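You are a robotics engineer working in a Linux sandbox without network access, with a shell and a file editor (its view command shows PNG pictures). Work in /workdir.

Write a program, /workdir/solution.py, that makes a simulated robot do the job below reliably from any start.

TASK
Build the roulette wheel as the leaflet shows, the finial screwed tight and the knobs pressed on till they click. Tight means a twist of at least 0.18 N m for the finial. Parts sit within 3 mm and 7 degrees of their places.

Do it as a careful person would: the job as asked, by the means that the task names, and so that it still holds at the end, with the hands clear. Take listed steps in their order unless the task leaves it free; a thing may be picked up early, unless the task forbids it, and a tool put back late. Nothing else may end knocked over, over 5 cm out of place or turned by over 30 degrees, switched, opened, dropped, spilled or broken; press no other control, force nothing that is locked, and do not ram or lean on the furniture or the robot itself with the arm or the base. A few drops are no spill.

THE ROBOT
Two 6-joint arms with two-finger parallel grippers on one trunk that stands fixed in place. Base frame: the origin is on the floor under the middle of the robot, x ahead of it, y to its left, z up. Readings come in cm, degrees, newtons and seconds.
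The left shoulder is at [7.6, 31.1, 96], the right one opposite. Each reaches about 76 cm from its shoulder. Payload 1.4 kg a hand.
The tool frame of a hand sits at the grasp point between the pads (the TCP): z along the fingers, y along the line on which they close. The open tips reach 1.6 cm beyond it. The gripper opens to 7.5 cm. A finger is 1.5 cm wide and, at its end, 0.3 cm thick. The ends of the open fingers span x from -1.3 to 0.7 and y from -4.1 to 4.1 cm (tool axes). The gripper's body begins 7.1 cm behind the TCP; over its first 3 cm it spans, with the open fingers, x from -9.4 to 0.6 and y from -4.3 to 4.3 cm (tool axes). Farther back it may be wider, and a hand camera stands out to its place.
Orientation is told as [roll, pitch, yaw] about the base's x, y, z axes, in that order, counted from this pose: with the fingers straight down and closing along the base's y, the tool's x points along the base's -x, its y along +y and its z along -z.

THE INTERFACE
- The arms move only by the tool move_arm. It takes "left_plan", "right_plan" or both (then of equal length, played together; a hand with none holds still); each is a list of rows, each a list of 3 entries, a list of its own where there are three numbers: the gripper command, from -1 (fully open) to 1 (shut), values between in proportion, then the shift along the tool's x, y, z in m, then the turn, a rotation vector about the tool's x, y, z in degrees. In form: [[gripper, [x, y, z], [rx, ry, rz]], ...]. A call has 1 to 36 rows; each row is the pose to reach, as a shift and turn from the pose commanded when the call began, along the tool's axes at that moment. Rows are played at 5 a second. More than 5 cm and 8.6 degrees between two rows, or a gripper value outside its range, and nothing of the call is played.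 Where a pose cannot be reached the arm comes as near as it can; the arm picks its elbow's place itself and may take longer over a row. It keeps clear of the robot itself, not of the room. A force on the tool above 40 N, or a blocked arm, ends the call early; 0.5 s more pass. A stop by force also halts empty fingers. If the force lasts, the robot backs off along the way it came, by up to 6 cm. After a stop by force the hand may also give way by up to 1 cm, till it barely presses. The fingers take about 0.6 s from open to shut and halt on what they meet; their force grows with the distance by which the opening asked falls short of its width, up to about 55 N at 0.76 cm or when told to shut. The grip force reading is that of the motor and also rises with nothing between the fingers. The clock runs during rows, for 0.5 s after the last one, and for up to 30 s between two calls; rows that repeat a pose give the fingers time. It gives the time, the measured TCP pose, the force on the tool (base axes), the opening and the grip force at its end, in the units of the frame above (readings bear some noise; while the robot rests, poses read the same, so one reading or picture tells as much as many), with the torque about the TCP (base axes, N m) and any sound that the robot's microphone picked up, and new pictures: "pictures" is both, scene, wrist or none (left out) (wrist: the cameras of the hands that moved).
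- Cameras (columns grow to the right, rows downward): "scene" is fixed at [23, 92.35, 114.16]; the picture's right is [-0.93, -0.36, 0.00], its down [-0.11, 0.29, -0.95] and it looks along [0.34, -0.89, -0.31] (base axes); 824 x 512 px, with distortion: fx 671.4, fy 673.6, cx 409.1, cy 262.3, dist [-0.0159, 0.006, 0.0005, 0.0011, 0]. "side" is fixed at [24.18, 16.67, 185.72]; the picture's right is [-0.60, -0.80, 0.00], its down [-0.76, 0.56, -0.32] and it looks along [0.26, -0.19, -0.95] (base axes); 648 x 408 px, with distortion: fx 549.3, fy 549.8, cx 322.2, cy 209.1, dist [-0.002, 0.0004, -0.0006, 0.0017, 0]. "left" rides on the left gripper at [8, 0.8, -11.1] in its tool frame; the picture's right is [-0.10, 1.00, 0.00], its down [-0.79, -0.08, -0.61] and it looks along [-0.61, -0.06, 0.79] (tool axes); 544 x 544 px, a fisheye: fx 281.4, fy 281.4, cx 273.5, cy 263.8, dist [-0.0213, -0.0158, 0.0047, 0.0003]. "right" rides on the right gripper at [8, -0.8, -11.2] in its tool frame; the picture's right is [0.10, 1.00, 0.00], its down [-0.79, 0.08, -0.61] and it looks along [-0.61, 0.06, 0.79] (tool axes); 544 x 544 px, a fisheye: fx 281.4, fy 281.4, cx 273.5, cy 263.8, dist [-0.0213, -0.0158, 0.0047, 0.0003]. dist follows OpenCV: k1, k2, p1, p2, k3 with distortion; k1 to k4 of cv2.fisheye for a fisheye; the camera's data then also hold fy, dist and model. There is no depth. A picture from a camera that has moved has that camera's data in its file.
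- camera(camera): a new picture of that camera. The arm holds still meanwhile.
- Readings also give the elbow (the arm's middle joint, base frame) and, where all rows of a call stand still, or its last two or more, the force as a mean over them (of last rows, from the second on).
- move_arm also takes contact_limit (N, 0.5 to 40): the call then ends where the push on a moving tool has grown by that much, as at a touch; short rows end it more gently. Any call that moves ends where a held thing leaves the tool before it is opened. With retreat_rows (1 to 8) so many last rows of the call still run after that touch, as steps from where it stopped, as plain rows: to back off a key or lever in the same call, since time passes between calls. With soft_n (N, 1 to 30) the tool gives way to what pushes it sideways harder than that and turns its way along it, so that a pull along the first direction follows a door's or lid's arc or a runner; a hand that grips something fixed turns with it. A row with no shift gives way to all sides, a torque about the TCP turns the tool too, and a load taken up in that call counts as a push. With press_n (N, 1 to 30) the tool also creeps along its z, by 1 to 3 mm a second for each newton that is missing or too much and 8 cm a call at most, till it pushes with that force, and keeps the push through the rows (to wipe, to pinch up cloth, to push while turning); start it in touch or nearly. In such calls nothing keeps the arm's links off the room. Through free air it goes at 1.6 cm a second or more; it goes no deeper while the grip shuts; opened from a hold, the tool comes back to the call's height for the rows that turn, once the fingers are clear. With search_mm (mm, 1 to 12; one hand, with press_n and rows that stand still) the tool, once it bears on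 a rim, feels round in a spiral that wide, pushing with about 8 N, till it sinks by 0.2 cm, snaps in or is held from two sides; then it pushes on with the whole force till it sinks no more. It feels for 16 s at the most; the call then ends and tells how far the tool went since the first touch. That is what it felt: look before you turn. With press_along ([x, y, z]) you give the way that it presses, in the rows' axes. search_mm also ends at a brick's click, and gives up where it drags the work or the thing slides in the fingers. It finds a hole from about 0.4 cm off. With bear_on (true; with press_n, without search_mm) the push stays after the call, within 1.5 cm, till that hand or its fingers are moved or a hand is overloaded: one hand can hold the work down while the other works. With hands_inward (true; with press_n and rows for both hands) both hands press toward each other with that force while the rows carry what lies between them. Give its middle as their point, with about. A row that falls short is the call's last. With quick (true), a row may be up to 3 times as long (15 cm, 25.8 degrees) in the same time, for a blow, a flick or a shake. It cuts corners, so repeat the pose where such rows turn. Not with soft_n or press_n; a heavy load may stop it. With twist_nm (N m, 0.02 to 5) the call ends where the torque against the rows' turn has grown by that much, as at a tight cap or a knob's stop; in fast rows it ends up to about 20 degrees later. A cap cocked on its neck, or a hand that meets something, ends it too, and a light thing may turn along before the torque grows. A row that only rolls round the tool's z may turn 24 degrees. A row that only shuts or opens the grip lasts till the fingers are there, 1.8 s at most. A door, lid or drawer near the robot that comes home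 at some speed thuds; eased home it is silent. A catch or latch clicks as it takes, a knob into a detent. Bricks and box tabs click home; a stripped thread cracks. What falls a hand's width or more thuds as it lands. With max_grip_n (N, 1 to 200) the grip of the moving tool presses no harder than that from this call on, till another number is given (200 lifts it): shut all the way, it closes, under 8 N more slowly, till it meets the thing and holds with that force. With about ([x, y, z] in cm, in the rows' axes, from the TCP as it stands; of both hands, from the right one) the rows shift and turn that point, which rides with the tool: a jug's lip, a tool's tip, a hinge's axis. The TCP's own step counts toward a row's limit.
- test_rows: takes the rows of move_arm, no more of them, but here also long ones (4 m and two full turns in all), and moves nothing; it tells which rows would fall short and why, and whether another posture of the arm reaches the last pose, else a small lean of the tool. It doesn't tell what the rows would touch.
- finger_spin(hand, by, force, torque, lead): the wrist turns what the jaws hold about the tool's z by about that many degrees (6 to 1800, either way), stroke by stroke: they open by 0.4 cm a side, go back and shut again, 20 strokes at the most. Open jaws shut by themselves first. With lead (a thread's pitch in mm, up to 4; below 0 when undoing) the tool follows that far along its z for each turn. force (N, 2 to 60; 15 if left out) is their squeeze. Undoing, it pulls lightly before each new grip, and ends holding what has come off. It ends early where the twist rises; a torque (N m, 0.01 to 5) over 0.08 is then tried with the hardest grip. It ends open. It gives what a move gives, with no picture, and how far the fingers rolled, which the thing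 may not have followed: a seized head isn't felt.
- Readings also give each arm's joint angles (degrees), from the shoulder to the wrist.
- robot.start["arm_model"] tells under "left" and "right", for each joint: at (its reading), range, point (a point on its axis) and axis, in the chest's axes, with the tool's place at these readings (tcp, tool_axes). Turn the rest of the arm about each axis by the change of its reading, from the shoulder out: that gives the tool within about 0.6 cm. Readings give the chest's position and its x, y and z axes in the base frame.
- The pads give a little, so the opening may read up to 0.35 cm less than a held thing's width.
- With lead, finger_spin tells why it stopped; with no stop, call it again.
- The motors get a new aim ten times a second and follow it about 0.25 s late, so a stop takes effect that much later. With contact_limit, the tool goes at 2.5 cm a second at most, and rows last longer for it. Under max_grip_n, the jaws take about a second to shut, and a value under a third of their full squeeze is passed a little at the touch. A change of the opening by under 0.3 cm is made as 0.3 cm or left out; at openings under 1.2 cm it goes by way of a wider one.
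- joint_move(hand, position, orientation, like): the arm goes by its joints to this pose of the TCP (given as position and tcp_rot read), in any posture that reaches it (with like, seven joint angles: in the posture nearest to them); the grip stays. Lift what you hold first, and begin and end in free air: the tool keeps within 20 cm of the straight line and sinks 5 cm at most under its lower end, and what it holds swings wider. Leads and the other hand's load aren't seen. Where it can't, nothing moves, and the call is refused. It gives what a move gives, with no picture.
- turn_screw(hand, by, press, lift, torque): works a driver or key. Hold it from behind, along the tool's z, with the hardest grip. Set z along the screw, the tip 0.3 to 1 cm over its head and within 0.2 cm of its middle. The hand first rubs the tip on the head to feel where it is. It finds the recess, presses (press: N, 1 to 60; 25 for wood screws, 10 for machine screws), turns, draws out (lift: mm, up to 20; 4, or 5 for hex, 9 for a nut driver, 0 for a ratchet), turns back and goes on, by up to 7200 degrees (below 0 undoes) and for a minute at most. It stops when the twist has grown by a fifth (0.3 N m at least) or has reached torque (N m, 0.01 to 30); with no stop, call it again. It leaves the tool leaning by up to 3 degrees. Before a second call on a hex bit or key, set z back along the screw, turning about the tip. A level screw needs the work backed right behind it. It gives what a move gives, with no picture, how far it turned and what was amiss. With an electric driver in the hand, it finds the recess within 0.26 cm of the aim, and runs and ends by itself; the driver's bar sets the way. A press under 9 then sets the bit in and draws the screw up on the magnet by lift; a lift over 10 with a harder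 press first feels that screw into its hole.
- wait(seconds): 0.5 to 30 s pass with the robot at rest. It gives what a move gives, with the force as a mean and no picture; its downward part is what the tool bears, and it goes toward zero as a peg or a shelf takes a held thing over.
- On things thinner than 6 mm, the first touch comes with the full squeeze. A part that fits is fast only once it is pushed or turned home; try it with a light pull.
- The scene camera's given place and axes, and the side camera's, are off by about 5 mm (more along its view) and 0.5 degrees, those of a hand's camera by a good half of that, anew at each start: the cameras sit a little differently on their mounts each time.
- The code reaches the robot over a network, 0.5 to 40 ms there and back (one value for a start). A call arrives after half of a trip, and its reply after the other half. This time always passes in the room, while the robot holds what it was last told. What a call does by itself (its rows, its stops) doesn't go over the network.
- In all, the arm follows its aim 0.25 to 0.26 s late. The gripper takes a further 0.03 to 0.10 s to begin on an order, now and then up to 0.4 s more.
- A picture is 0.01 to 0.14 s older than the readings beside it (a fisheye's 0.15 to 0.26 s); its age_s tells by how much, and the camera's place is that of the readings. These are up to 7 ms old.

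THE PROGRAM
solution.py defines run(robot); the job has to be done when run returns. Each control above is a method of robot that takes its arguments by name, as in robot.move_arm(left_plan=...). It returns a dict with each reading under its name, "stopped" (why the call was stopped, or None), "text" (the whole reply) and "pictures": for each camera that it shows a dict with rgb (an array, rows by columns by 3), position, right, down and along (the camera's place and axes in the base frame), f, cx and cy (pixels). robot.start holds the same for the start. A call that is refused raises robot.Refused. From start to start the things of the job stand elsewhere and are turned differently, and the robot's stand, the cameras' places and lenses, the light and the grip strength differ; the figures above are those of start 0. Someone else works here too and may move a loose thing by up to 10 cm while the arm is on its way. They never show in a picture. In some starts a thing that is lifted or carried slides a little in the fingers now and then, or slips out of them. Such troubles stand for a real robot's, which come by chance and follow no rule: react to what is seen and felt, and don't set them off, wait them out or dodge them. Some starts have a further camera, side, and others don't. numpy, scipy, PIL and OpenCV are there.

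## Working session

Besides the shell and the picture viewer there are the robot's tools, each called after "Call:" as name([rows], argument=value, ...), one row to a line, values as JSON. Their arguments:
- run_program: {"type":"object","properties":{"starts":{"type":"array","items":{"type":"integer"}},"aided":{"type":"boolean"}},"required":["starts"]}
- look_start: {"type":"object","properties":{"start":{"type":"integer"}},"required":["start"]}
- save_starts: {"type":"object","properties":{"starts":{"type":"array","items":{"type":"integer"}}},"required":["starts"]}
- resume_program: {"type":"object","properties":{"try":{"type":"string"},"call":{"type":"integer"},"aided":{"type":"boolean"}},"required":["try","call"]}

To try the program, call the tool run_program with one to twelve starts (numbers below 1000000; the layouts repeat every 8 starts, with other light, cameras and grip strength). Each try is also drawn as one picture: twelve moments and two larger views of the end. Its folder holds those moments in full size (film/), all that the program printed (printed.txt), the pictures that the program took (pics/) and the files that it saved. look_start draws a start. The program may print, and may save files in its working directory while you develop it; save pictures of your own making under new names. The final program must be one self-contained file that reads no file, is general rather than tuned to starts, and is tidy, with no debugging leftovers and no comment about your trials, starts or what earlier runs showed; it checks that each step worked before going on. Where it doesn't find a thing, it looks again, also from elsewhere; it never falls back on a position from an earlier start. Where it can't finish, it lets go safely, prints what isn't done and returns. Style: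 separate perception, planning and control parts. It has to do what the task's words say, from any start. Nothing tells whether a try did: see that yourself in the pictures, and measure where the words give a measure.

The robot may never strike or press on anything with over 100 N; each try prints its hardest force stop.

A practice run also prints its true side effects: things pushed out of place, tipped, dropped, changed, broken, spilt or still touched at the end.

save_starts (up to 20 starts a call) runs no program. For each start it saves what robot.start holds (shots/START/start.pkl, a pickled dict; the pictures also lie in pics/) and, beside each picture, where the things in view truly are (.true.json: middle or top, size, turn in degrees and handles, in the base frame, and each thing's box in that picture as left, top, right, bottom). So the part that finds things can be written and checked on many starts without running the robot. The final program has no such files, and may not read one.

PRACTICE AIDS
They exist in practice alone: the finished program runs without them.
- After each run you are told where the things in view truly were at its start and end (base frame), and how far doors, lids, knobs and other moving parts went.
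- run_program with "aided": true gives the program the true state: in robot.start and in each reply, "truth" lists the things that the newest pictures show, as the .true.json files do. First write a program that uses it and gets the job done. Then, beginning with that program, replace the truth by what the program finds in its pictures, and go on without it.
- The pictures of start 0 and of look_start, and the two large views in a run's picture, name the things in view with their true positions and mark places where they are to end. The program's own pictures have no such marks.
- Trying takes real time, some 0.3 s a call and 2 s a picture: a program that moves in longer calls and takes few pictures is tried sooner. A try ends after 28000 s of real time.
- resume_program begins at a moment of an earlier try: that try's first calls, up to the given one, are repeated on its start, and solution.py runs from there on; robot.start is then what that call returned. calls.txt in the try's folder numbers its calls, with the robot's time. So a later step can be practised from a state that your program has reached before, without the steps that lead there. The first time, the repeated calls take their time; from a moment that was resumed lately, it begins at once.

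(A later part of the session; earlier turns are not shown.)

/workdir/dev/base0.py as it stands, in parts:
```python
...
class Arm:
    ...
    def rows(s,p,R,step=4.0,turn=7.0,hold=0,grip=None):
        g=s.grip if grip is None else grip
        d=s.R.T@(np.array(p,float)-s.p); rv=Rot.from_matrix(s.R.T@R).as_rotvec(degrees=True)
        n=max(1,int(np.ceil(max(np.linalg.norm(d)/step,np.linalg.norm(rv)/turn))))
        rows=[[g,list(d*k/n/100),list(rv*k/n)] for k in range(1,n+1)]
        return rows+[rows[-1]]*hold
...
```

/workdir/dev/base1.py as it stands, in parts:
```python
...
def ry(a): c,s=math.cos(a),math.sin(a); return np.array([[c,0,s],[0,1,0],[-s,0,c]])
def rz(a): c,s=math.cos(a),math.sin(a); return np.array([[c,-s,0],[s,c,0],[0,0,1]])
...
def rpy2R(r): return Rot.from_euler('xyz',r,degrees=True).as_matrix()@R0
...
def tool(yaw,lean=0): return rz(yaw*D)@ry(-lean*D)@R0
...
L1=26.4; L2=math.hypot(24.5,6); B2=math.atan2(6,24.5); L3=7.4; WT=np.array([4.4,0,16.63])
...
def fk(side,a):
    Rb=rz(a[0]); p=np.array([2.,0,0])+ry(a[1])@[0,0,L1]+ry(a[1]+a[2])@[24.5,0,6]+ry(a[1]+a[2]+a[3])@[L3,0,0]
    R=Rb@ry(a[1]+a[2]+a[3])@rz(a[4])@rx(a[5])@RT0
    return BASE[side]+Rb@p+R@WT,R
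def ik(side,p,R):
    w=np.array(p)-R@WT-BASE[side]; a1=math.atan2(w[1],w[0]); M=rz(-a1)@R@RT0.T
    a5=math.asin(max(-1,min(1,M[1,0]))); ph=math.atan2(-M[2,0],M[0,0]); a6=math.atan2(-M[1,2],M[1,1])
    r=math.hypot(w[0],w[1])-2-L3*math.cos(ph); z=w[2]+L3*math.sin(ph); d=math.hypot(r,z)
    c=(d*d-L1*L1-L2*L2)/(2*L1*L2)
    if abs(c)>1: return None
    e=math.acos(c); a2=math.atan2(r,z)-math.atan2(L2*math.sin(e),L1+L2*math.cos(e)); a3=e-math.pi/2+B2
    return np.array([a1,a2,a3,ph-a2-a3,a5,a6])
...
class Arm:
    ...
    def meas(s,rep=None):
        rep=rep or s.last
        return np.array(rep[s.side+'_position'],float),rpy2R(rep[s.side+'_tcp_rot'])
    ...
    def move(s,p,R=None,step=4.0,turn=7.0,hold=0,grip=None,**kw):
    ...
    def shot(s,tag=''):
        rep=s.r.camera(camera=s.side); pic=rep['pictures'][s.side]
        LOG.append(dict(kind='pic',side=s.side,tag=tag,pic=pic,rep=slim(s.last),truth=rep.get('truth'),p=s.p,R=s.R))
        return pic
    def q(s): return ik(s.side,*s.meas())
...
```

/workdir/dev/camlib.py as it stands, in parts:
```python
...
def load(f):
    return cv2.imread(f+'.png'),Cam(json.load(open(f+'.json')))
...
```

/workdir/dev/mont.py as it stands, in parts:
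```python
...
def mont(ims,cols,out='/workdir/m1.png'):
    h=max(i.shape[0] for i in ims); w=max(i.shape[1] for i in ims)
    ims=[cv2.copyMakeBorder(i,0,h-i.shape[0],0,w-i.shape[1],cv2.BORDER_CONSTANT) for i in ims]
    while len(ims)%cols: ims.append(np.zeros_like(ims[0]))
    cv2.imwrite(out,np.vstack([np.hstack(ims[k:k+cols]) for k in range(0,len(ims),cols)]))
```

View /workdir/m1.png

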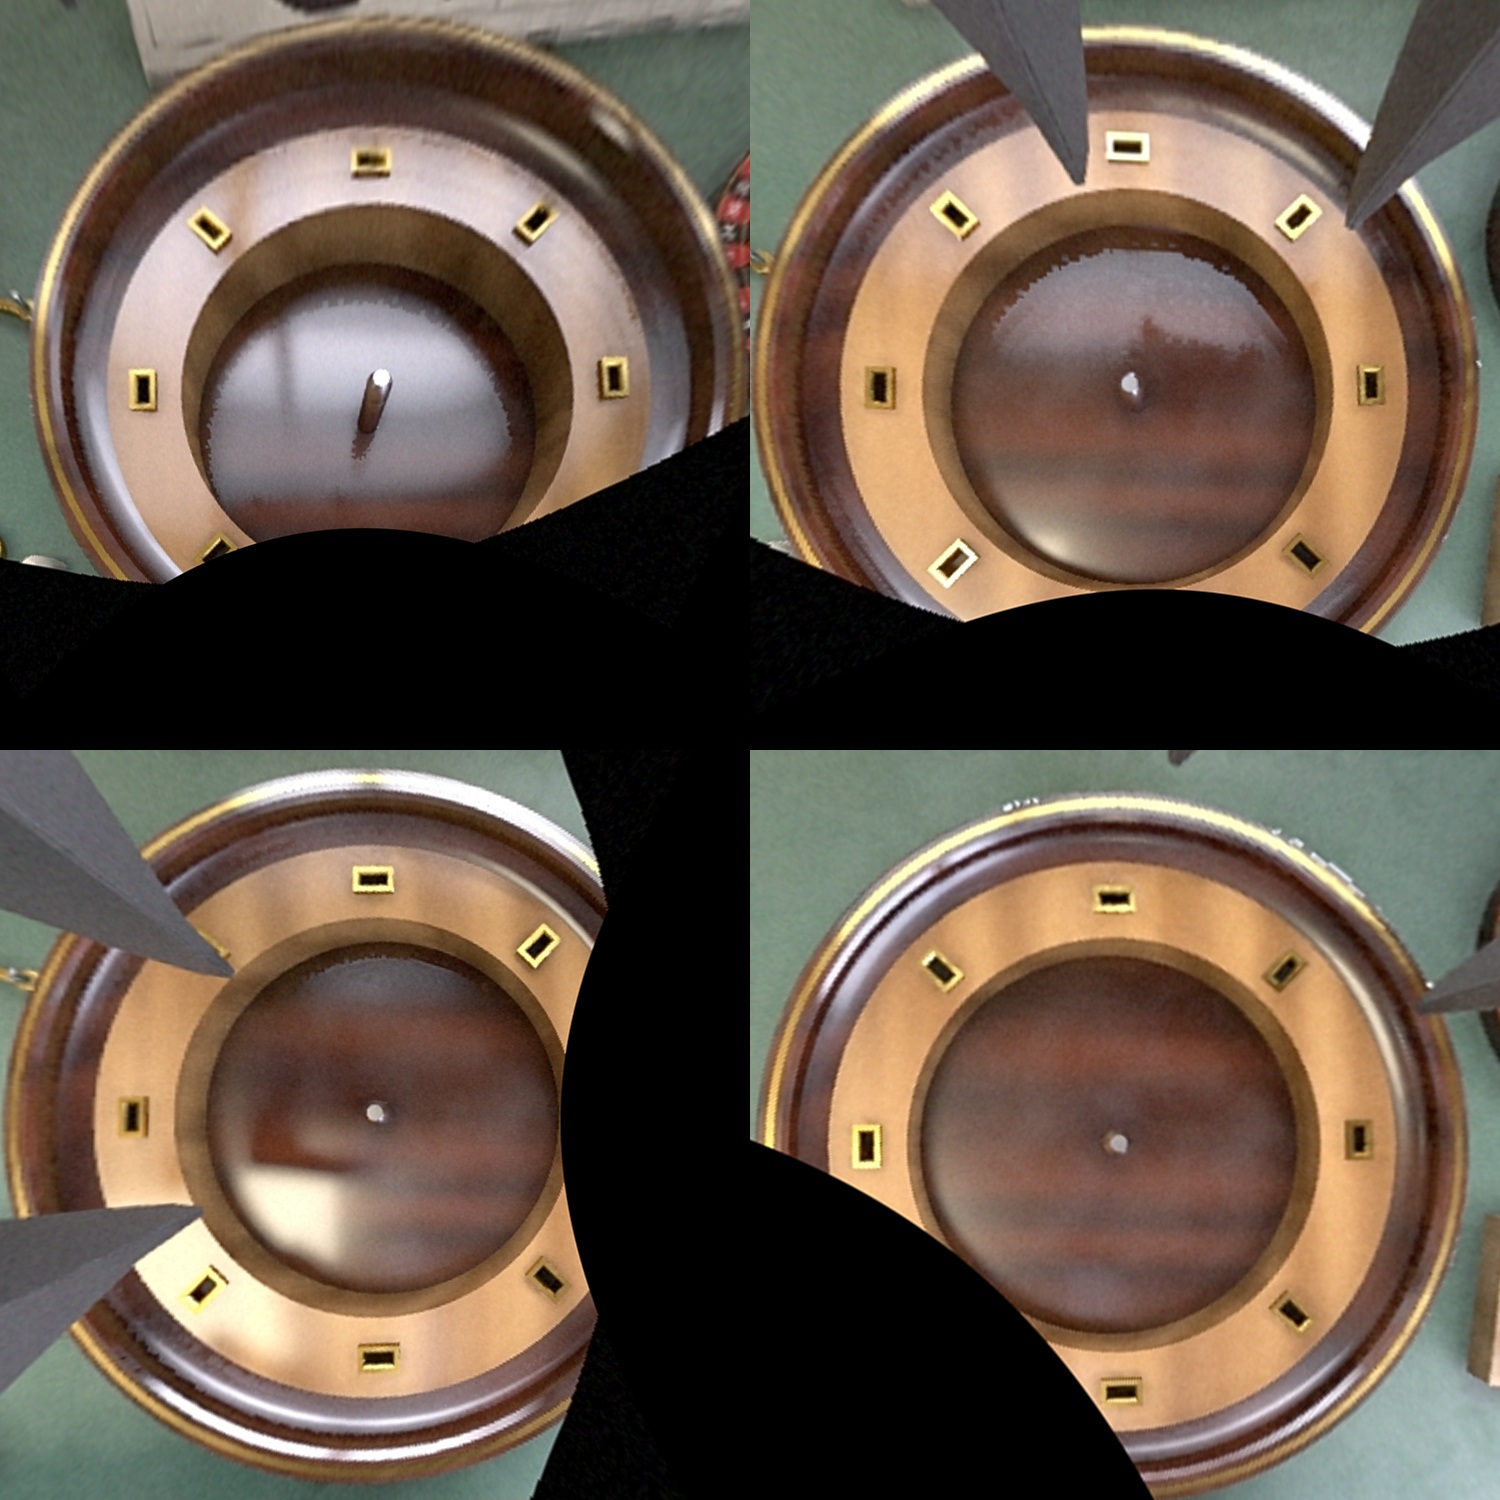

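```bash
mkdir -p /workdir/src; cd /workdir; cat > dev/core0.py <<'EOF'
import numpy as np, cv2, math, pickle, sys
from scipy.spatial.transform import Rotation as Rot
from base1 import *
def rotv(v): return cv2.Rodrigues(np.asarray(v,float))[0]
def logr(R): return cv2.Rodrigues(R)[0].ravel()
class View:
    def __init__(s,pic):
        s.rgb=pic['rgb']; s.p=np.array(pic['position'],float); R=np.array([pic['right'],pic['down'],pic['along']],float).T
        u,_,vt=np.linalg.svd(R); s.R=u@vt
        s.f=np.array([pic['f'],pic.get('fy',pic['f'])]); s.c=np.array([pic['cx'],pic['cy']]); s.k=np.array(pic['dist'],float)
        im=s.rgb.astype(np.float32); g=np.log(cv2.GaussianBlur(im,(0,0),0.6)+12)
        s.feat=np.dstack([g.mean(2),1.5*(g[...,0]-g[...,1]),1.5*(g[...,:2].mean(2)-g[...,2])]).astype(np.float32)
        s.mask=np.zeros(im.shape[:2],np.uint8); cv2.circle(s.mask,(int(s.c[0]),int(s.c[1])),288,1,-1); s.mask[:4]=0; s.mask[-4:]=0; s.mask[:,:4]=0; s.mask[:,-4:]=0
    def pix(s,q):
        r=np.hypot(q[...,0],q[...,1])+1e-12; t=np.arctan2(r,q[...,2]); k=s.k; t2=np.minimum(t*t,2.5)
        td=t*(1+t2*(k[0]+t2*(k[1]+t2*(k[2]+t2*k[3]))))
        return q[...,:2]*(td/r)[...,None]*s.f+s.c
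    def proj(s,P,p=None,R=None): return s.pix((P-(s.p if p is None else p))@(s.R if R is None else R))
    def rayc(s,uv):
        n=(np.asarray(uv,float)-s.c)/s.f; td=np.linalg.norm(n,axis=-1)+1e-12; t=td.copy(); k=s.k
        for _ in range(8): t2=t*t; t=td/(1+t2*(k[0]+t2*(k[1]+t2*(k[2]+t2*k[3]))))
        return np.concatenate([n*(np.sin(t)/td)[...,None],np.cos(t)[...,None]],-1)
    def free(s,uv):
        u=np.clip(np.round(uv).astype(int),0,543); return s.mask[u[...,1],u[...,0]]>0
def samp(im,uv): return cv2.remap(im,uv[...,0].astype(np.float32),uv[...,1].astype(np.float32),cv2.INTER_CUBIC,borderMode=cv2.BORDER_REPLICATE)
def peaks(v,uv,n,reach,sign,K=4,step=0.5,along=1.5):
    d=np.arange(-reach-1,reach+1.01,step); t=np.c_[-n[:,1],n[:,0]]
    P=uv[:,None]+n[:,None]*d[None,:,None]
    prof=sum(samp(v.feat,P+t[:,None]*a) for a in(-along,0,along))/3
    k=int(round(0.5/step)) or 1
    g=(prof[:,2*k:]-prof[:,:-2*k])/(2*k*step); d=d[k:-k]; P=P[:,k:-k]
    S=np.linalg.norm(g,axis=2); signed=np.abs(sign).sum(1)>0
    S=np.where(signed[:,None]&((g*sign[:,None]).sum(2)<0),0,S)*v.free(P)
    a,b,c=S[:,:-2],S[:,1:-1],S[:,2:]
    pk=np.where((b>a)&(b>=c)&(a>0)&(c>0),b,0); off=d[1:-1]+step*0.5*(a-c)/np.minimum(a-2*b+c,-1e-9)
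    i=np.argsort(-pk,1)[:,:K]; return np.take_along_axis(off,i,1),np.take_along_axis(pk,i,1)
def fit(v,fun,x,prior,sched,x0=None):
    """fun(x)->(uv,uv2,sign,ok)"""
    x=np.array(x,float); x0=x.copy() if x0 is None else x0; Wp=np.diag(1/np.array(prior,float)**2)
    for reach,sig in sched:
        uv,uv2,sign,ok=fun(x); t=uv2-uv; t/=np.linalg.norm(t,axis=1)[:,None]+1e-12; n=np.c_[t[:,1],-t[:,0]]
        ok=ok&v.free(uv); J=np.stack([((fun(x+1e-4*e)[0]-uv)*n).sum(1)/1e-4 for e in np.eye(len(x))],1)[ok]
        off,st=peaks(v,uv[ok],n[ok],reach,sign[ok],step=0.5 if reach<8 else 1.0); w0=st**2/(st**2+0.06**2)*np.sqrt(st/(st.max(1,keepdims=True)+1e-9))
        dx=np.zeros(len(x))
        for s in np.geomspace(reach*0.6,sig,10):
            r=off-(J@dx)[:,None]; w=w0*np.exp(-r*r/(2*s*s)); w=w/(w.sum(1,keepdims=True)+0.15)
            W=w.sum(1); H=(J*W[:,None]).T@J/s**2*0.3+Wp
            dx=np.linalg.solve(H,J.T@(w*off).sum(1)/s**2*0.3+Wp@(x0-x))
        x=x+dx
    tgt=uv[ok]+n[ok]*((w*off).sum(1)/(W+1e-9))[:,None]
    return x,dict(ok=ok,W=W,tgt=tgt,n=n[ok],H=H,res=(w*r).sum(1)/(W+1e-9))
def circle(r,z,N):
    a=np.arange(N)*2*np.pi/N; return np.c_[r*np.cos(a),r*np.sin(a),np.full(N,z)],np.c_[-np.sin(a),np.cos(a),0*a]
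def poly(C,N,m=0.15):
    C=np.array(C,float); P=[];T=[]
    for a,b,n in zip(C,np.roll(C,-1,0),N):
        if n: s=np.linspace(m,1-m,n)[:,None]; P.append(a+(b-a)*s); T.append(np.tile((b-a)/np.linalg.norm(b-a),(n,1)))
    return np.vstack(P),np.vstack(T)
def rect(a,b,z,N): return poly([[a,b,z],[-a,b,z],[-a,-b,z],[a,-b,z]],N,0.2)
def draw(v,uv,s=2,col=(0,0,255),im=None):
    if im is None: im=cv2.resize((255*(v.rgb[:,:,::-1]/255.)**0.75).astype(np.uint8),None,fx=s,fy=s,interpolation=cv2.INTER_CUBIC)
    for u in uv: cv2.circle(im,tuple(np.round(((u+.5)*s-.5)*8).astype(int)),8,col,-1,shift=3)
    return im
EOF
cat > dev/bowlfit.py <<'EOF'
from core0 import *; from mont import mont
G=dict(rA=9.25,zA=3.0,rB=12.7,zB=3.8,rC=9.25,zC=0.8,rD=14.35,zD=5.65,rE=14.75,zE=5.65,rs=11.0,zs=3.6,a=0.6,b=0.3,fa=0.9,fb=0.6,zf=3.6)
def model(G):
    P=[];T=[];g=[]
    for i,k in enumerate('ABCDE'):
        p,t=circle(G['r'+k],G['z'+k],120); P.append(p);T.append(t);g+=[i]*120
    for k in range(8):
        for gi,(a,b,z) in((5,(G['a'],G['b'],G['zs'])),(6,(G['fa'],G['fb'],G['zf']))):
            p,t=rect(a,b,z,(5,3,5,3)); Q=rz(np.pi/2*(1-k%2)); W=rz(k*np.pi/4)
            P.append((p@Q.T+[G['rs'],0,0])@W.T); T.append(t@Q.T@W.T); g+=[gi]*16
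    return np.vstack(P),np.vstack(T),np.array(g)
SG=np.array([[1,0,0],[-1,0,-1],[1,0,1],[1,0,1],[-1,0,-1],[1,0,0],[0,0,0.]])
def fingers(v):
    cv2.fillPoly(v.mask,[np.array([[205,220],[80,360],[130,460],[190,544],[350,544],[445,350],[345,228],[330,385],[212,360]])],0)
def pose(v,x): return v.p+x[:3],rotv(x[3:])@v.R
def fitbowl(v,G,c,yaw,x=None):
    P,T,g=model(G); Q=rz(yaw); Pw=P@Q.T+c; Tw=T@Q.T
    def mk(groups):
        def fun(x):
            p,R=pose(v,x); d=(p-Pw); ok=np.isin(g,groups)
            rad=((Pw-c)[:,:2]*d[:,:2]).sum(1)/np.linalg.norm((Pw-c)[:,:2],axis=1)
            ok&=~((g==2)&(rad>-0.5))&~((g==0)&(rad>-0.0)&False)&~((g==1)&(rad>0.5*d[:,2]))
            sg=SG[g].copy(); sg[(g==0)&(rad>0)]=[1,0,1]
            return v.proj(Pw,p,R),v.proj(Pw+0.01*Tw,p,R),sg,ok
        return fun
    pr=[1,1,1,.06,.06,.06]; z=np.zeros(6)
    if x is None:
        x,_=fit(v,mk([0,1]),z,[.3,.3,.3,.05,.05,.05],[(25,5),(12,2)])
        x,_=fit(v,mk([0,1,5]),x,pr,[(8,1.5)],z)
    x,i=fit(v,mk([0,1,2,3,4,5,6]),x,pr,[(4,1),(2.5,.7)],z)
    i['uv']=mk([0])(x)[0]; i['g']=g
    return x,i
if __name__=='__main__':
    L=[e for e in pickle.load(open('../runs/006_start18/log.pkl','rb')) if e['kind']=='pic' and e['tag']=='bowl']
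    c=np.array([34.1,-30.6,74]); yaw=-91*D
    V=[View(e['pic']) for e in L]
    for v in V: fingers(v)
    X=[None]*len(V); keys=list(G)
    for it in range(8):
        I=[]
        for k,v in enumerate(V):
            X[k],i=fitbowl(v,G,c,yaw,X[k] if it%3 else None); I.append(i)
        ng=len(keys); H=np.zeros((ng+6*len(V),)*2); b=np.zeros(len(H)); Q=rz(yaw)
        Ps=[model({**G,kk:G[kk]+1e-4})[0] for kk in keys]; P0=model(G)[0]
        for k,(v,i) in enumerate(zip(V,I)):
            f=lambda P,x:((v.proj(P[i['ok']]@Q.T+c,*pose(v,x))-i['tgt'])*i['n']).sum(1)
            r=f(P0,X[k]); J=np.stack([(f(P,X[k])-r)/1e-4 for P in Ps]+[(f(P0,X[k]+1e-4*e)-r)/1e-4 for e in np.eye(6)],1)
            idx=np.r_[np.arange(ng),ng+6*k+np.arange(6)]; H[np.ix_(idx,idx)]+=(J*i['W'][:,None]).T@J; b[idx]-=J.T@(r*i['W'])
            pw=1/np.array([.5,.5,.5,.06,.06,.06])**2; H[idx[ng:],idx[ng:]]+=pw; b[idx[ng:]]-=pw*X[k]
        H[keys.index('zD'),keys.index('zD')]+=1e6
        d=np.linalg.solve(H+1e-3*np.eye(len(H)),b)
        for j,kk in enumerate(keys): G[kk]+=d[j]
        for k in range(len(V)): X[k]=X[k]+d[ng+6*k:ng+6*k+6]
        print(np.mean([i['W'].mean() for i in I]),{k:round(float(x),3) for k,x in G.items()})
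    for gi in range(7):
        r=np.concatenate([i['res'][(i['g'][i['ok']]==gi)&(i['W']>.5)] for i in I]); W=np.concatenate([i['W'][i['g'][i['ok']]==gi] for i in I]); print(gi,r.std().round(2),W.mean().round(2))
    print(np.round([i['W'].mean() for i in I],2))
    pickle.dump((G,X),open('bowl18.pkl','wb'))
    mont([draw(V[k],I[k]['uv'][I[k]['ok']])[:700,100:1000] for k in(0,3)],2)
EOF
cd dev; time python3 bowlfit.py
```

```text
0.2695170486551139 {'rA': 9.401, 'zA': 2.981, 'rB': 12.906, 'zB': 3.784, 'rC': 9.409, 'zC': 0.729, 'rD': 14.596, 'zD': 5.65, 'rE': 15.004, 'zE': 5.65, 'rs': 11.182, 'zs': 3.583, 'a': 0.613, 'b': 0.305, 'fa': 0.915, 'fb': 0.612, 'zf': 3.583}
0.27516815006117 {'rA': 9.385, 'zA': 3.016, 'rB': 12.889, 'zB': 3.803, 'rC': 9.401, 'zC': 0.757, 'rD': 14.592, 'zD': 5.65, 'rE': 14.991, 'zE': 5.663, 'rs': 11.167, 'zs': 3.608, 'a': 0.615, 'b': 0.305, 'fa': 0.914, 'fb': 0.612, 'zf': 3.607}
0.2761398470351993 {'rA': 9.369, 'zA': 3.051, 'rB': 12.873, 'zB': 3.817, 'rC': 9.394, 'zC': 0.778, 'rD': 14.586, 'zD': 5.65, 'rE': 14.976, 'zE': 5.675, 'rs': 11.146, 'zs': 3.638, 'a': 0.617, 'b': 0.303, 'fa': 0.913, 'fb': 0.612, 'zf': 3.637}
0.2712401536634733 {'rA': 9.537, 'zA': 3.026, 'rB': 13.102, 'zB': 3.806, 'rC': 9.565, 'zC': 0.713, 'rD': 14.867, 'zD': 5.65, 'rE': 15.253, 'zE': 5.689, 'rs': 11.347, 'zs': 3.629, 'a': 0.633, 'b': 0.307, 'fa': 0.927, 'fb': 0.621, 'zf': 3.628}
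0.27512241072412486 {'rA': 9.513, 'zA': 3.08, 'rB': 13.087, 'zB': 3.827, 'rC': 9.553, 'zC': 0.746, 'rD': 14.87, 'zD': 5.65, 'rE': 15.217, 'zE': 5.727, 'rs': 11.323, 'zs': 3.667, 'a': 0.634, 'b': 0.304, 'fa': 0.923, 'fb': 0.617, 'zf': 3.677}
0.276462000001803 {'rA': 9.498, 'zA': 3.112, 'rB': 13.073, 'zB': 3.841, 'rC': 9.542, 'zC': 0.774, 'rD': 14.867, 'zD': 5.65, 'rE': 15.193, 'zE': 5.748, 'rs': 11.308, 'zs': 3.689, 'a': 0.638, 'b': 0.298, 'fa': 0.919, 'fb': 0.614, 'zf': 3.707}
0.27225459168790983 {'rA': 9.695, 'zA': 3.075, 'rB': 13.362, 'zB': 3.793, 'rC': 9.747, 'zC': 0.684, 'rD': 15.191, 'zD': 5.65, 'rE': 15.527, 'zE': 5.745, 'rs': 11.547, 'zs': 3.656, 'a': 0.654, 'b': 0.302, 'fa': 0.938, 'fb': 0.624, 'zf': 3.682}
0.275179997655782 {'rA': 9.685, 'zA': 3.097, 'rB': 13.357, 'zB': 3.795, 'rC': 9.738, 'zC': 0.708, 'rD': 15.19, 'zD': 5.65, 'rE': 15.508, 'zE': 5.765, 'rs': 11.538, 'zs': 3.667, 'a': 0.658, 'b': 0.301, 'fa': 0.938, 'fb': 0.621, 'zf': 3.704}
0 0.62 0.26
1 0.66 0.35
2 0.53 0.14
3 0.63 0.2
4 0.66 0.19
5 0.57 0.28
6 0.54 0.47
[0.33 0.3  0.29 0.26 0.26 0.28 0.27 0.26 0.27 0.29 0.27 0.3  0.27 0.27 0.3  0.29 0.25 0.29 0.27 0.24 0.23 0.26 0.3  0.3  0.28 0.27 0.32 0.24 0.3  0.25 0.27 0.26 0.31 0.25 0.26 0.26 0.26 0.3  0.24
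 0.26]
real	0m8.448s
user	0m8.166s
sys	0m0.375s
```

```bash
cd /workdir/dev; sed -i 's/n=np.c_\[t\[:,1\],-t\[:,0\]\]/n=np.c_[-t[:,1],t[:,0]]/' core0.py; time python3 bowlfit.py | tail -12
```

```text
0.789350865422967 {'rA': 9.35, 'zA': 3.543, 'rB': 12.628, 'zB': 3.998, 'rC': 9.349, 'zC': 1.1, 'rD': 14.129, 'zD': 5.65, 'rE': 14.678, 'zE': 5.691, 'rs': 10.973, 'zs': 3.936, 'a': 0.595, 'b': 0.244, 'fa': 0.943, 'fb': 0.616, 'zf': 3.951}
0.7845925281112024 {'rA': 9.344, 'zA': 3.56, 'rB': 12.624, 'zB': 4.009, 'rC': 9.345, 'zC': 1.113, 'rD': 14.132, 'zD': 5.65, 'rE': 14.671, 'zE': 5.698, 'rs': 10.968, 'zs': 3.95, 'a': 0.594, 'b': 0.243, 'fa': 0.945, 'fb': 0.613, 'zf': 3.978}
0.7908823588508328 {'rA': 9.341, 'zA': 3.565, 'rB': 12.62, 'zB': 4.014, 'rC': 9.343, 'zC': 1.119, 'rD': 14.131, 'zD': 5.65, 'rE': 14.661, 'zE': 5.706, 'rs': 10.963, 'zs': 3.958, 'a': 0.594, 'b': 0.243, 'fa': 0.944, 'fb': 0.609, 'zf': 3.992}
0 0.17 0.86
1 0.21 0.82
2 0.18 0.86
3 0.41 0.7
4 0.56 0.69
5 0.48 0.78
6 0.33 0.79
[0.8  0.78 0.69 0.8  0.78 0.8  0.8  0.77 0.84 0.79 0.79 0.81 0.81 0.8  0.81 0.78 0.8  0.79 0.8  0.78 0.8  0.8  0.8  0.82 0.74 0.8  0.82 0.83 0.81 0.82 0.78 0.82 0.73 0.77 0.81 0.81 0.7  0.82 0.72
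 0.8 ]
real	0m9.378s
user	0m9.233s
sys	0m0.328s
```

View /workdir/m1.png

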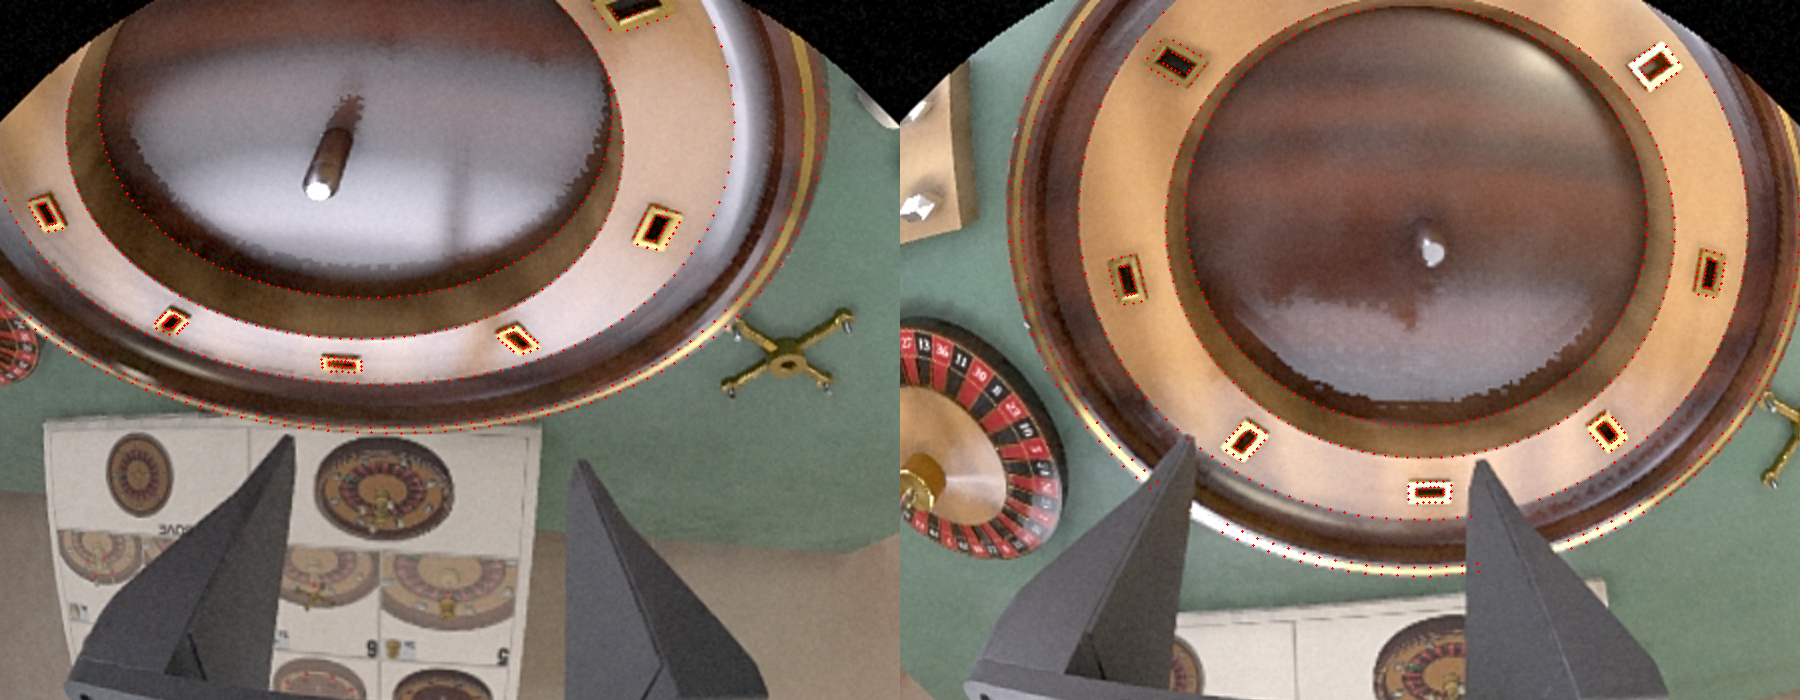

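```bash
cd /workdir/dev; cat > errfit.py <<'EOF'
from core0 import *
from scipy.optimize import least_squares
L=[e for e in pickle.load(open('../runs/006_start18/log.pkl','rb')) if e['kind']=='pic' and e['tag']=='bowl']
G,X=pickle.load(open('bowl18.pkl','rb'))
side='right'; D_=[]
for e,x in zip(L,X):
    v=View(e['pic']); p=np.array(e['rep'][side+'_position']); R=rpy2R(e['rep'][side+'_tcp_rot'])
    cp=R.T@(v.p-p); cR=R.T@v.R
    D_.append(dict(v=v,cp=cp,cR=cR,p=p,R=R,x=x,cmd=ik(side,e['p'],e['R'])))
cp=np.mean([d['cp'] for d in D_],0); cR=Rot.from_matrix([d['cR'] for d in D_]).mean().as_matrix(); print(cp,cR, np.std([d['cp'] for d in D_],0))
for d in D_:
    v=d['v']; R=v.R@cR.T; p=v.p-R@cp; d['q']=ik(side,p,R); d['tp']=v.p+d['x'][:3]; d['tR']=rotv(d['x'][3:])@v.R
    Rt=d['tR']@cR.T; pt=d['tp']-Rt@cp; d['dq']=(ik(side,pt,Rt)-d['q'])/D; d['dp']=pt-p
for d in D_[:22]: print(d['q']/D,'tcp',d['dp'],'rot',d['x'][3:]/D,'rot(tool)',d['R'].T@d['x'][3:]/D,'dq',d['dq'])
pickle.dump([{k:x for k,x in d.items() if k!='v'} for d in D_],open('err18.pkl','wb'))
EOF
python3 errfit.py
```

```text
[  7.98  -0.8  -11.05] [[ 0.1  -0.79 -0.61]
 [ 1.    0.08  0.06]
 [-0.   -0.61  0.79]] [0.04 0.05 0.02]
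[ 8.4  -8.53 51.21 13.77 -3.11  5.15] tcp [0.   0.26 0.54] rot [-0.23 -2.06 -2.68] rot(tool) [ 1.74 -2.06  2.05] dq [ 1.63 -1.89  0.98 -0.83 -2.89  3.25]
[-0.16  4.53 45.28 12.2  -6.75 12.93] tcp [0.13 0.39 0.56] rot [-0.68 -2.09 -2.25] rot(tool) [ 1.19 -2.21  1.91] dq [ 1.58 -1.69  1.03 -1.   -2.47  3.05]
[  5.56   1.83  38.16  36.46  12.86 -43.07] tcp [-0.71  0.09  0.26] rot [-1.   -1.58  2.15] rot(tool) [ 1.07 -0.24 -2.63] dq [ 1.02 -2.93  2.43 -0.66 -0.85 -1.41]
[-7.53 19.49 17.26 48.09  0.38  1.29] tcp [0.19 0.44 0.13] rot [-1.92 -1.81 -1.82] rot(tool) [ 1.77 -2.1   1.65] dq [ 1.46 -1.61  1.72 -2.1  -2.03  3.08]
[ 14.13   3.74  20.67  58.13   5.5  -35.11] tcp [-0.22  0.25  0.08] rot [-1.3  -1.96 -2.22] rot(tool) [ 2.66 -0.29  1.82] dq [ 1.52 -1.74  1.73 -1.81 -2.29  3.45]
[ -3.31   6.18  17.05  54.09  13.33 -46.42] tcp [-0.38  0.46  0.11] rot [-1.21 -1.24 -2.09] rot(tool) [ 2.3  -0.03  1.44] dq [ 1.52 -2.29  2.42 -2.13 -1.98  3.31]
[ 3.79 22.37  4.76 58.26  0.49  0.4 ] tcp [0.1  0.29 0.03] rot [-1.8  -2.11 -2.17] rot(tool) [ 2.09 -2.02  1.99] dq [ 1.18 -1.56  1.93 -2.31 -2.27  3.14]
[ 15.84  15.7   28.54  45.62   1.22 -67.07] tcp [-0.65  0.17  0.21] rot [-1.4  -2.46 -2.06] rot(tool) [2.65 1.07 2.02] dq [ 1.68 -2.58  3.05 -2.44 -2.12  3.7 ]
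[ -3.76   2.73  27.28  35.05  15.22 -28.87] tcp [-0.36  0.5   0.23] rot [-0.71 -1.25 -2.28] rot(tool) [ 2.17 -0.77  1.4 ] dq [ 1.55 -2.37  2.31 -2.02 -2.26  3.26]
[-6.03 12.72 13.07 46.15  2.71 -8.25] tcp [-0.02  0.52  0.21] rot [-1.11 -1.78 -2.17] rot(tool) [ 1.81 -1.72  1.69] dq [ 1.41 -1.88  2.1  -2.18 -2.05  3.08]
[  1.03  -3.5   48.04  22.79  15.3  -31.85] tcp [-0.3   0.25  0.35] rot [-0.85 -1.25 -2.58] rot(tool) [ 2.44 -0.52  1.65] dq [ 1.54 -2.51  1.73 -1.3  -2.48  3.52]
[ -7.22  12.73  22.02  47.19 -28.63  73.91] tcp [ 0.31 -0.21  0.48] rot [-2.01 -2.55 -1.77] rot(tool) [-1.11 -2.31  2.67] dq [ 0.64 -1.27  0.97 -1.26 -2.04  2.44]
[-10.03  23.88  -1.99  67.59  -0.42  35.24] tcp [ 0.24  0.01 -0.03] rot [-2.32 -1.8  -1.7 ] rot(tool) [ 0.37 -2.91  1.7 ] dq [ 0.83 -1.68  2.01 -2.44 -2.05  2.47]
[-7.11 20.33  0.19 64.1  -4.01 36.34] tcp [ 0.22 -0.14  0.12] rot [-1.79 -2.02 -2.13] rot(tool) [ 0.15 -2.7   2.13] dq [ 0.44 -1.67  1.83 -2.19 -1.81  2.39]
[-15.68   9.87  21.88  48.6  -13.25  52.33] tcp [ 0.41 -0.06  0.23] rot [-2.21 -1.53 -2.08] rot(tool) [-0.03 -2.6   2.19] dq [ 1.06 -0.84  0.61 -1.12 -2.27  2.87]
[-13.63   9.45  15.45  61.59 -23.04  80.93] tcp [ 0.26 -0.51  0.3 ] rot [-2.36 -2.23 -1.53] rot(tool) [-1.63 -2.15  2.37] dq [ 0.21 -1.37  1.22 -1.86 -1.91  1.75]
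[  2.7   21.17   1.17  59.61   3.79 -28.61] tcp [-0.32  0.47  0.16] rot [-1.76 -2.21 -2.34] rot(tool) [ 2.99 -0.93  1.92] dq [ 1.56 -2.57  3.22 -2.91 -2.49  3.55]
[  3.89   5.1   34.52  50.73 -28.4   91.62] tcp [ 0.41 -0.55  0.47] rot [-1.97 -2.98 -1.76] rot(tool) [-1.71 -2.11  2.91] dq [ 0.13 -1.43  0.83 -1.18 -2.19  2.15]
[ -0.7   22.1   13.3   49.17   3.49 -38.24] tcp [-0.32  0.56  0.18] rot [-1.71 -1.84 -2.08] rot(tool) [ 2.69 -0.39  1.79] dq [ 1.62 -2.23  2.78 -2.53 -2.11  3.49]
[-6.51 22.49  2.96 61.09 -0.42  8.91] tcp [ 0.26  0.39 -0.  ] rot [-2.06 -1.75 -1.77] rot(tool) [ 1.62 -2.24  1.67] dq [ 1.35 -1.36  1.69 -2.2  -2.1   2.97]
[  7.67  15.09  10.7   50.76   5.61 -21.89] tcp [-0.22  0.32  0.17] rot [-1.21 -1.87 -2.45] rot(tool) [ 2.54 -1.01  1.87] dq [ 1.3  -1.96  2.25 -2.22 -2.36  3.28]
[  6.16  11.22  29.15  34.62 -11.12  35.61] tcp [0.33 0.22 0.35] rot [-1.43 -2.33 -2.07] rot(tool) [ 0.69 -2.72  1.95] dq [ 1.32 -1.11  0.79 -1.2  -2.55  2.87]
```

```bash
cd /workdir/dev; cat > errfit2.py <<'EOF'
from core0 import *
from scipy.optimize import least_squares
DD=pickle.load(open('err18.pkl','rb')); side='right'
cp=np.mean([d['cp'] for d in DD],0); cR=Rot.from_matrix([d['cR'] for d in DD]).mean().as_matrix()
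def grav(a):
    # torque proxies on the joints from masses at elbow, wrist and hand
    def com(a):
        p,R=fk(side,a); el=rz(a[0])@(np.array([2.,0,0])+ry(a[1])@[0,0,L1]); w=p-R@WT
        return 1.2*el[2]+1.0*w[2]+0.7*(w+R[:,2]*7)[2]
    return -np.array([(com(a+1e-4*e)-com(a))/1e-4 for e in np.eye(6)])/10  # Nm
def pred(d,th,m):
    a=d['q']+th[:6]*D
    if 'g' in m: a=a+grav(d['q'])*th[15:21]*D
    if 'b' in m: a=a+th[21:27]*np.tanh((d['cmd']-d['q']-d['mean'])/D/0.15)*D
    p,R=fk(side,a)
    if 'P' in m:
        p0,R0_=fk(side,d['q']); p=p0+(p-p0)*th[27]
    if 'Q' in m:
        p=fk(side,d['q']+th[28:34]*D+grav(d['q'])*th[34:40]*D)[0]
    s=1+th[40]
    return (p+R@(cp+th[6:9])+th[12:15]-[34.1,-30.6,79])*s+[34.1,-30.6,79],R@rotv(th[9:12]*D)@cR
mean=np.mean([d['cmd']-d['q'] for d in DD],0)
for d in DD: d['mean']=mean
good=[d for d in DD if d['x'][5]<0]
for m in ('','g','gb','gP','gQ','gbQ'):
    def res(th):
        r=[]
        for d in good:
            p,R=pred(d,th,m); r+=[(p-R@cR.T@cp-(d['tp']-d['tR']@cR.T@cp))/0.05,logr(R@d['tR'].T)/D/0.15]
        return np.concatenate(r+[th/np.r_[[5]*6,[3]*3,[1]*3,[3]*3,[2]*6,[1]*6,5,[3]*6,[2]*6,.02]])
    s=least_squares(res,np.zeros(41),loss='soft_l1'); r=s.fun[:6*len(good)].reshape(-1,6); th=s.x
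    print(m,'pos',r[:,:3].std(0)*.05,'rot',r[:,3:].std(0)*.15,'\n  off',th[:6],'cam',th[6:12],'base',th[12:15],'g',th[15:21],'b',th[21:27],'P',th[27:28],'Q',th[28:40],th[40].round(4))
EOF
python3 errfit2.py
```

```text
 pos [0.05 0.08 0.05] rot [0.16 0.14 0.34] 
  off [ 0.51 -0.94  1.33 -2.16 -1.96  2.2 ] cam [-0.13  0.43 -0.23  0.07 -0.13  0.07] base [-0.43  0.1   0.38] g [-0.  0.  0.  0.  0.  0.] b [0. 0. 0. 0. 0. 0.] P [0.] Q [0. 0. 0. 0. 0. 0. 0. 0. 0. 0. 0. 0.] -0.0215
g pos [0.05 0.08 0.04] rot [0.16 0.13 0.34] 
  off [ 0.51 -1.1   1.97 -2.   -1.96  2.2 ] cam [-0.1   0.43 -0.22  0.08 -0.17  0.07] base [-0.43  0.1   0.34] g [-0.    0.02 -0.19  0.3   0.27 -0.  ] b [0. 0. 0. 0. 0. 0.] P [0.] Q [0. 0. 0. 0. 0. 0. 0. 0. 0. 0. 0. 0.] -0.0242
gb pos [0.04 0.04 0.04] rot [0.16 0.12 0.32] 
  off [ 0.52 -0.34  0.92 -1.9  -1.95  2.25] cam [-0.16  0.43 -0.25  0.1  -0.15  0.07] base [-0.7   0.07  0.25] g [-0.   -0.02 -0.08  0.12 -0.42 -0.  ] b [-0.19 -0.01 -0.01 -0.01 -0.09 -0.01] P [0.] Q [0. 0. 0. 0. 0. 0. 0. 0. 0. 0. 0. 0.] -0.0205
gP pos [0.05 0.08 0.04] rot [0.16 0.13 0.34] 
  off [ 0.51 -0.93  2.03 -2.05 -1.96  2.2 ] cam [-0.11  0.45 -0.26  0.08 -0.13  0.07] base [-0.43  0.05  0.34] g [ 0.    0.01 -0.22  0.31  0.05 -0.  ] b [-0.  0.  0.  0.  0.  0.] P [0.82] Q [0. 0. 0. 0. 0. 0. 0. 0. 0. 0. 0. 0.] -0.0247
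gQ pos [0.05 0.08 0.03] rot [0.15 0.11 0.33] 
  off [ 0.52 -0.51 -0.52 -0.53 -1.95  2.2 ] cam [-0.22  0.64 -0.67  0.08 -0.04  0.07] base [-0.08  0.1  -0.32] g [-0.   -0.08  0.05 -0.04 -0.51  0.  ] b [-0.  0. -0.  0. -0.  0.] P [-0.] Q [ 0.44 -2.09  2.24 -1.03 -1.94 -0.48  0.    0.14 -0.25 -0.18 -2.12  0.  ] -0.0192
gbQ pos [0.05 0.08 0.03] rot [0.15 0.1  0.32] 
  off [ 0.47 -0.48 -0.48 -0.48 -1.95  2.21] cam [-0.22  0.63 -0.64  0.09 -0.04  0.07] base [-0.08  0.1  -0.29] g [-0.   -0.06 -0.02  0.03 -0.81 -0.  ] b [-0.16 -0.06 -0.02 -0.02 -0.05 -0.03] P [-0.] Q [ 0.45 -2.1   2.25 -1.04 -1.93 -0.31  0.    0.14 -0.25 -0.13 -1.86  0.  ] -0.0192
```

```bash
cd /workdir
cat dev/base1.py - > solution.py <<'EOF'
def T(rep,name): return [t for t in rep['truth'] if name in t['name']]
def main(robot):
    a=Arm(robot,'right'); l=Arm(robot,'left')
    l.move([32,22,88],tool(0,15)); 
    for g in (-1,-0.6,-0.2,0.2,0.6,0.8,1,-1):
        l.move(l.p,grip=g,hold=3); l.shot('finger'); print(l.last['left_finger_gap'],l.last['left_grasp_force'])
    l.move([28,30,100],tool(0,0))
    a.move([30,-10,95],tool(30,0));a.move([34,8,84],tool(70,10))
    for g in (-1,-0.6,-0.2,0.2,0.6,0.8,1,-1):
        a.move(a.p,grip=g,hold=3); a.shot('finger'); print(a.last['right_finger_gap'],a.last['right_grasp_force'])
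    a.move([30,-10,95],tool(30,0)); a.move([34,-30,88],tool(0,0),grip=0.3); a.shot('bowl')
    def st(tag):
        r=a.last; b=T(r,'bowl'); print(tag,r['stopped'],a.meas()[0],r['right_tcp_rot'],r['right_finger_gap'],r['right_grasp_force'],r.get('right_mean force'),r['right_ft_torque'],b and (b[0]['centre'],b[0]['yaw'],b[0]['tilt']))
    c=np.array(T(robot.camera(camera='right'),'bowl')[0]['centre'])
    a.move([c[0],c[1]-.3,82],hold=2);a.shot('sp');st('above')
    a.move([c[0],c[1]-.3,77.6],hold=2,step=1);a.shot('sp');st('down')
    a.move(a.p,grip=1,hold=5);a.shot('sp');st('shut')
    for k in range(6):
        a.move(a.p+[0,0,.5],hold=3,pictures='wrist'); st('up')
    a.shot('sp')
    a.move(a.p,tool(40,0),hold=3,pictures='wrist',turn=4);st('turn')
    for k in range(6):
        a.move(a.p-[0,0,.5],hold=3,pictures='wrist'); st('down')
    a.move(a.p,tool(-20,0),hold=3,pictures='wrist',turn=4);st('twist')
    a.move(a.p+[0,7,0],hold=3,pictures='wrist',step=1);st('drag')
    a.move(a.p,grip=0,hold=3);a.move(a.p+[0,0,8],pictures='wrist');st('end'); print(a.last['text'][:900])
EOF
```

```text
(no output)
```

Call:
run_program(starts=[18], aided=true)

```text
start 18: the program ran to its end; ended at 70 s after 64 calls; force stops 0; side effects: none; picture: runs/007_start18/film.png
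truly, at the start (base frame, cm): roulette bowl middle [34.1, -30.6, 76.8], turned -91.0 degrees; ball bearing middle [17.6, -7.4, 74.5], turned -86.0 degrees; roulette rotor middle [42.3, -59.8, 79.0], turned -89.0 degrees; turret middle [28.1, -7.8, 75.7], turned -94.0 degrees; handle cross middle [43.6, -6.9, 74.7], turned -18.0 degrees; ball deflector middle [22.8, -51.2, 76.0], turned -100.0 degrees; ball deflector middle [22.0, -55.7, 76.0], turned -100.0 degrees; ball deflector middle [21.2, -60.3, 76.0], turned -100.0 degrees; ball deflector middle [20.4, -64.8, 76.0], turned -100.0 degrees; ball deflector middle [27.7, -52.1, 76.0], turned -100.0 degrees; ball deflector middle [26.9, -56.6, 76.0], turned -100.0 degrees; ball deflector middle [26.1, -61.1, 76.0], turned -100.0 degrees; ball deflector middle [25.3, -65.7, 76.0], turned -100.0 degrees; finial middle [18.2, 0.9, 75.7], turned -86.0 degrees; handle knob middle [26.8, -12.2, 74.9], turned -75.0 degrees; handle knob middle [40.9, 8.2, 74.9], turned -94.0 degrees
truly, at the end (base frame, cm): roulette bowl middle [33.8, -24.8, 76.8], turned -58.0 degrees; ball bearing middle [17.6, -7.4, 74.5], turned -86.0 degrees; roulette rotor middle [42.3, -59.8, 79.0], turned -89.0 degrees; turret middle [28.1, -7.8, 75.7], turned -94.0 degrees; handle cross middle [43.6, -6.9, 74.7], turned -18.0 degrees; ball deflector middle [22.8, -51.2, 76.0], turned -100.0 degrees; ball deflector middle [22.0, -55.7, 76.0], turned -100.0 degrees; ball deflector middle [21.2, -60.3, 76.0], turned -100.0 degrees; ball deflector middle [20.4, -64.8, 76.0], turned -100.0 degrees; ball deflector middle [27.7, -52.1, 76.0], turned -100.0 degrees; ball deflector middle [26.9, -56.6, 76.0], turned -100.0 degrees; ball deflector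 middle [26.1, -61.1, 76.0], turned -100.0 degrees; ball deflector middle [25.3, -65.7, 76.0], turned -100.0 degrees; finial middle [18.2, 0.9, 75.7], turned -86.0 degrees; handle knob middle [26.5, -11.1, 74.9], turned -66.0 degrees; handle knob middle [40.9, 8.2, 74.9], turned -94.0 degrees
2, -0.01] ([34.1, -30.6, 76.8], -91.0, 0)
up None [ 34.21 -30.63  77.99] [0.9, -0.3, -0.2] 1.16 54.1 [2.34, -0.05, -12.38] [0.33, 0.04, -0.02] ([34.1, -30.6, 76.8], -91.0, 0)
up None [ 34.17 -30.62  78.04] [1.0, -0.2, -0.2] 1.16 54.3 [2.14, 0.11, -15.53] [0.31, -0.11, -0.07] ([34.1, -30.6, 76.9], -91.0, 0)
up None [ 33.96 -30.58  78.15] [1.0, 0.3, -0.3] 1.16 53.9 [3.11, -0.16, -17.38] [0.16, -0.09, 0.0] ([33.9, -30.6, 76.9], -92.0, 0)
turn None [ 33.46 -30.42  78.2 ] [2.2, 0.1, 39.5] 1.16 54.2 [3.31, -0.21, -17.98] [-0.01, 0.02, -0.04] ([33.3, -30.6, 77.1], -55.0, 1)
down None [ 33.57 -30.37  78.1 ] [2.2, -0.3, 39.5] 1.16 53.9 [0.48, 0.04, -14.79] [-0.01, 0.03, -0.06] ([33.4, -30.6, 77.0], -55.0, 0)
down None [ 33.62 -30.39  78.05] [2.1, -0.5, 39.6] 1.16 54.5 [0.44, -0.34, -13.14] [0.05, 0.15, -0.08] ([33.5, -30.6, 76.9], -55.0, 0)
down None [ 33.62 -30.34  77.95] [2.1, -0.6, 39.6] 1.16 53.6 [0.28, -0.64, -8.7] [0.24, 0.15, -0.04] ([33.4, -30.5, 76.8], -55.0, 0)
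down None [ 33.67 -30.32  77.92] [2.0, -0.6, 39.6] 1.16 53.7 [-0.36, -0.55, -5.14] [0.31, 0.14, -0.02] ([33.4, -30.5, 76.8], -55.0, 0)
down None [ 33.72 -30.36  77.88] [2.0, -0.7, 39.6] 1.16 54.2 [-0.73, -0.31, -1.12] [0.31, 0.14, -0.01] ([33.4, -30.5, 76.8], -55.0, 0)
down None [ 33.74 -30.36  77.86] [1.9, -0.8, 39.6] 1.16 54.3 [-1.42, 0.11, 2.21] [0.34, 0.09, 0.0] ([33.4, -30.5, 76.8], -55.0, 0)
twist None [ 33.79 -30.65  77.95] [0.7, 1.0, -17.9] 1.16 53.6 [0.71, -0.89, 2.76] [0.3, -0.04, 0.27] ([33.4, -30.5, 76.8], -55.0, 0)
drag None [ 34.   -24.66  77.97] [-0.5, -0.4, -19.9] 1.19 53.8 [-3.2, -5.08, 2.93] [0.62, -0.34, -0.03] ([33.8, -24.8, 76.8], -58.0, 0)
end None [ 33.76 -24.24  85.33] [-0.6, 0.3, -19.8] 3.77 0.1 None [-0.08, -0.09, -0.02] ([33.8, -24.8, 76.8], -58.0, 0)
time: 70.3
left_position: [27.96, 30.05, 100.04]
left_tcp_rot: [0.1, -0.1, 0.3]
left_force: [-1.1, -0.3, -0.7]
left_ft_torque: [0.03, -0.03, 0.01]
left_finger_gap: 7.45
left_grasp_force: 0.0
left_joint angles: [-0.1, -1.8, 0.0, 101.7, 80.0, 90.1, 0.2]
left_elbow: [7.2, 30.01, 122.41]
right_position: [33.76, -24.24, 85.33]
right_tcp_rot: [-0.6, 0.3, -19.8]
right_force: [2.3, 0.8, -1.2]
right_ft_torque: [-0.08, -0.09, -0.02]
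right_finger_gap: 3.77
right_grasp_force: 0.1
right_joint angles: [7.8, 17.9, 0.0, 113.7, 48.9, 90.4, 27.7]
right_elbow: [16.03, -28.6, 121.12]
right joints allow a turn about the tool's z of: [90.0, -150.0]
chest position: [0.01, 0.02, 96.0]
chest axes: [[1.0, 0.0, 0.0], [0.0, 1.0, 0.0], [0.0, 0.0, 1.0]]
```

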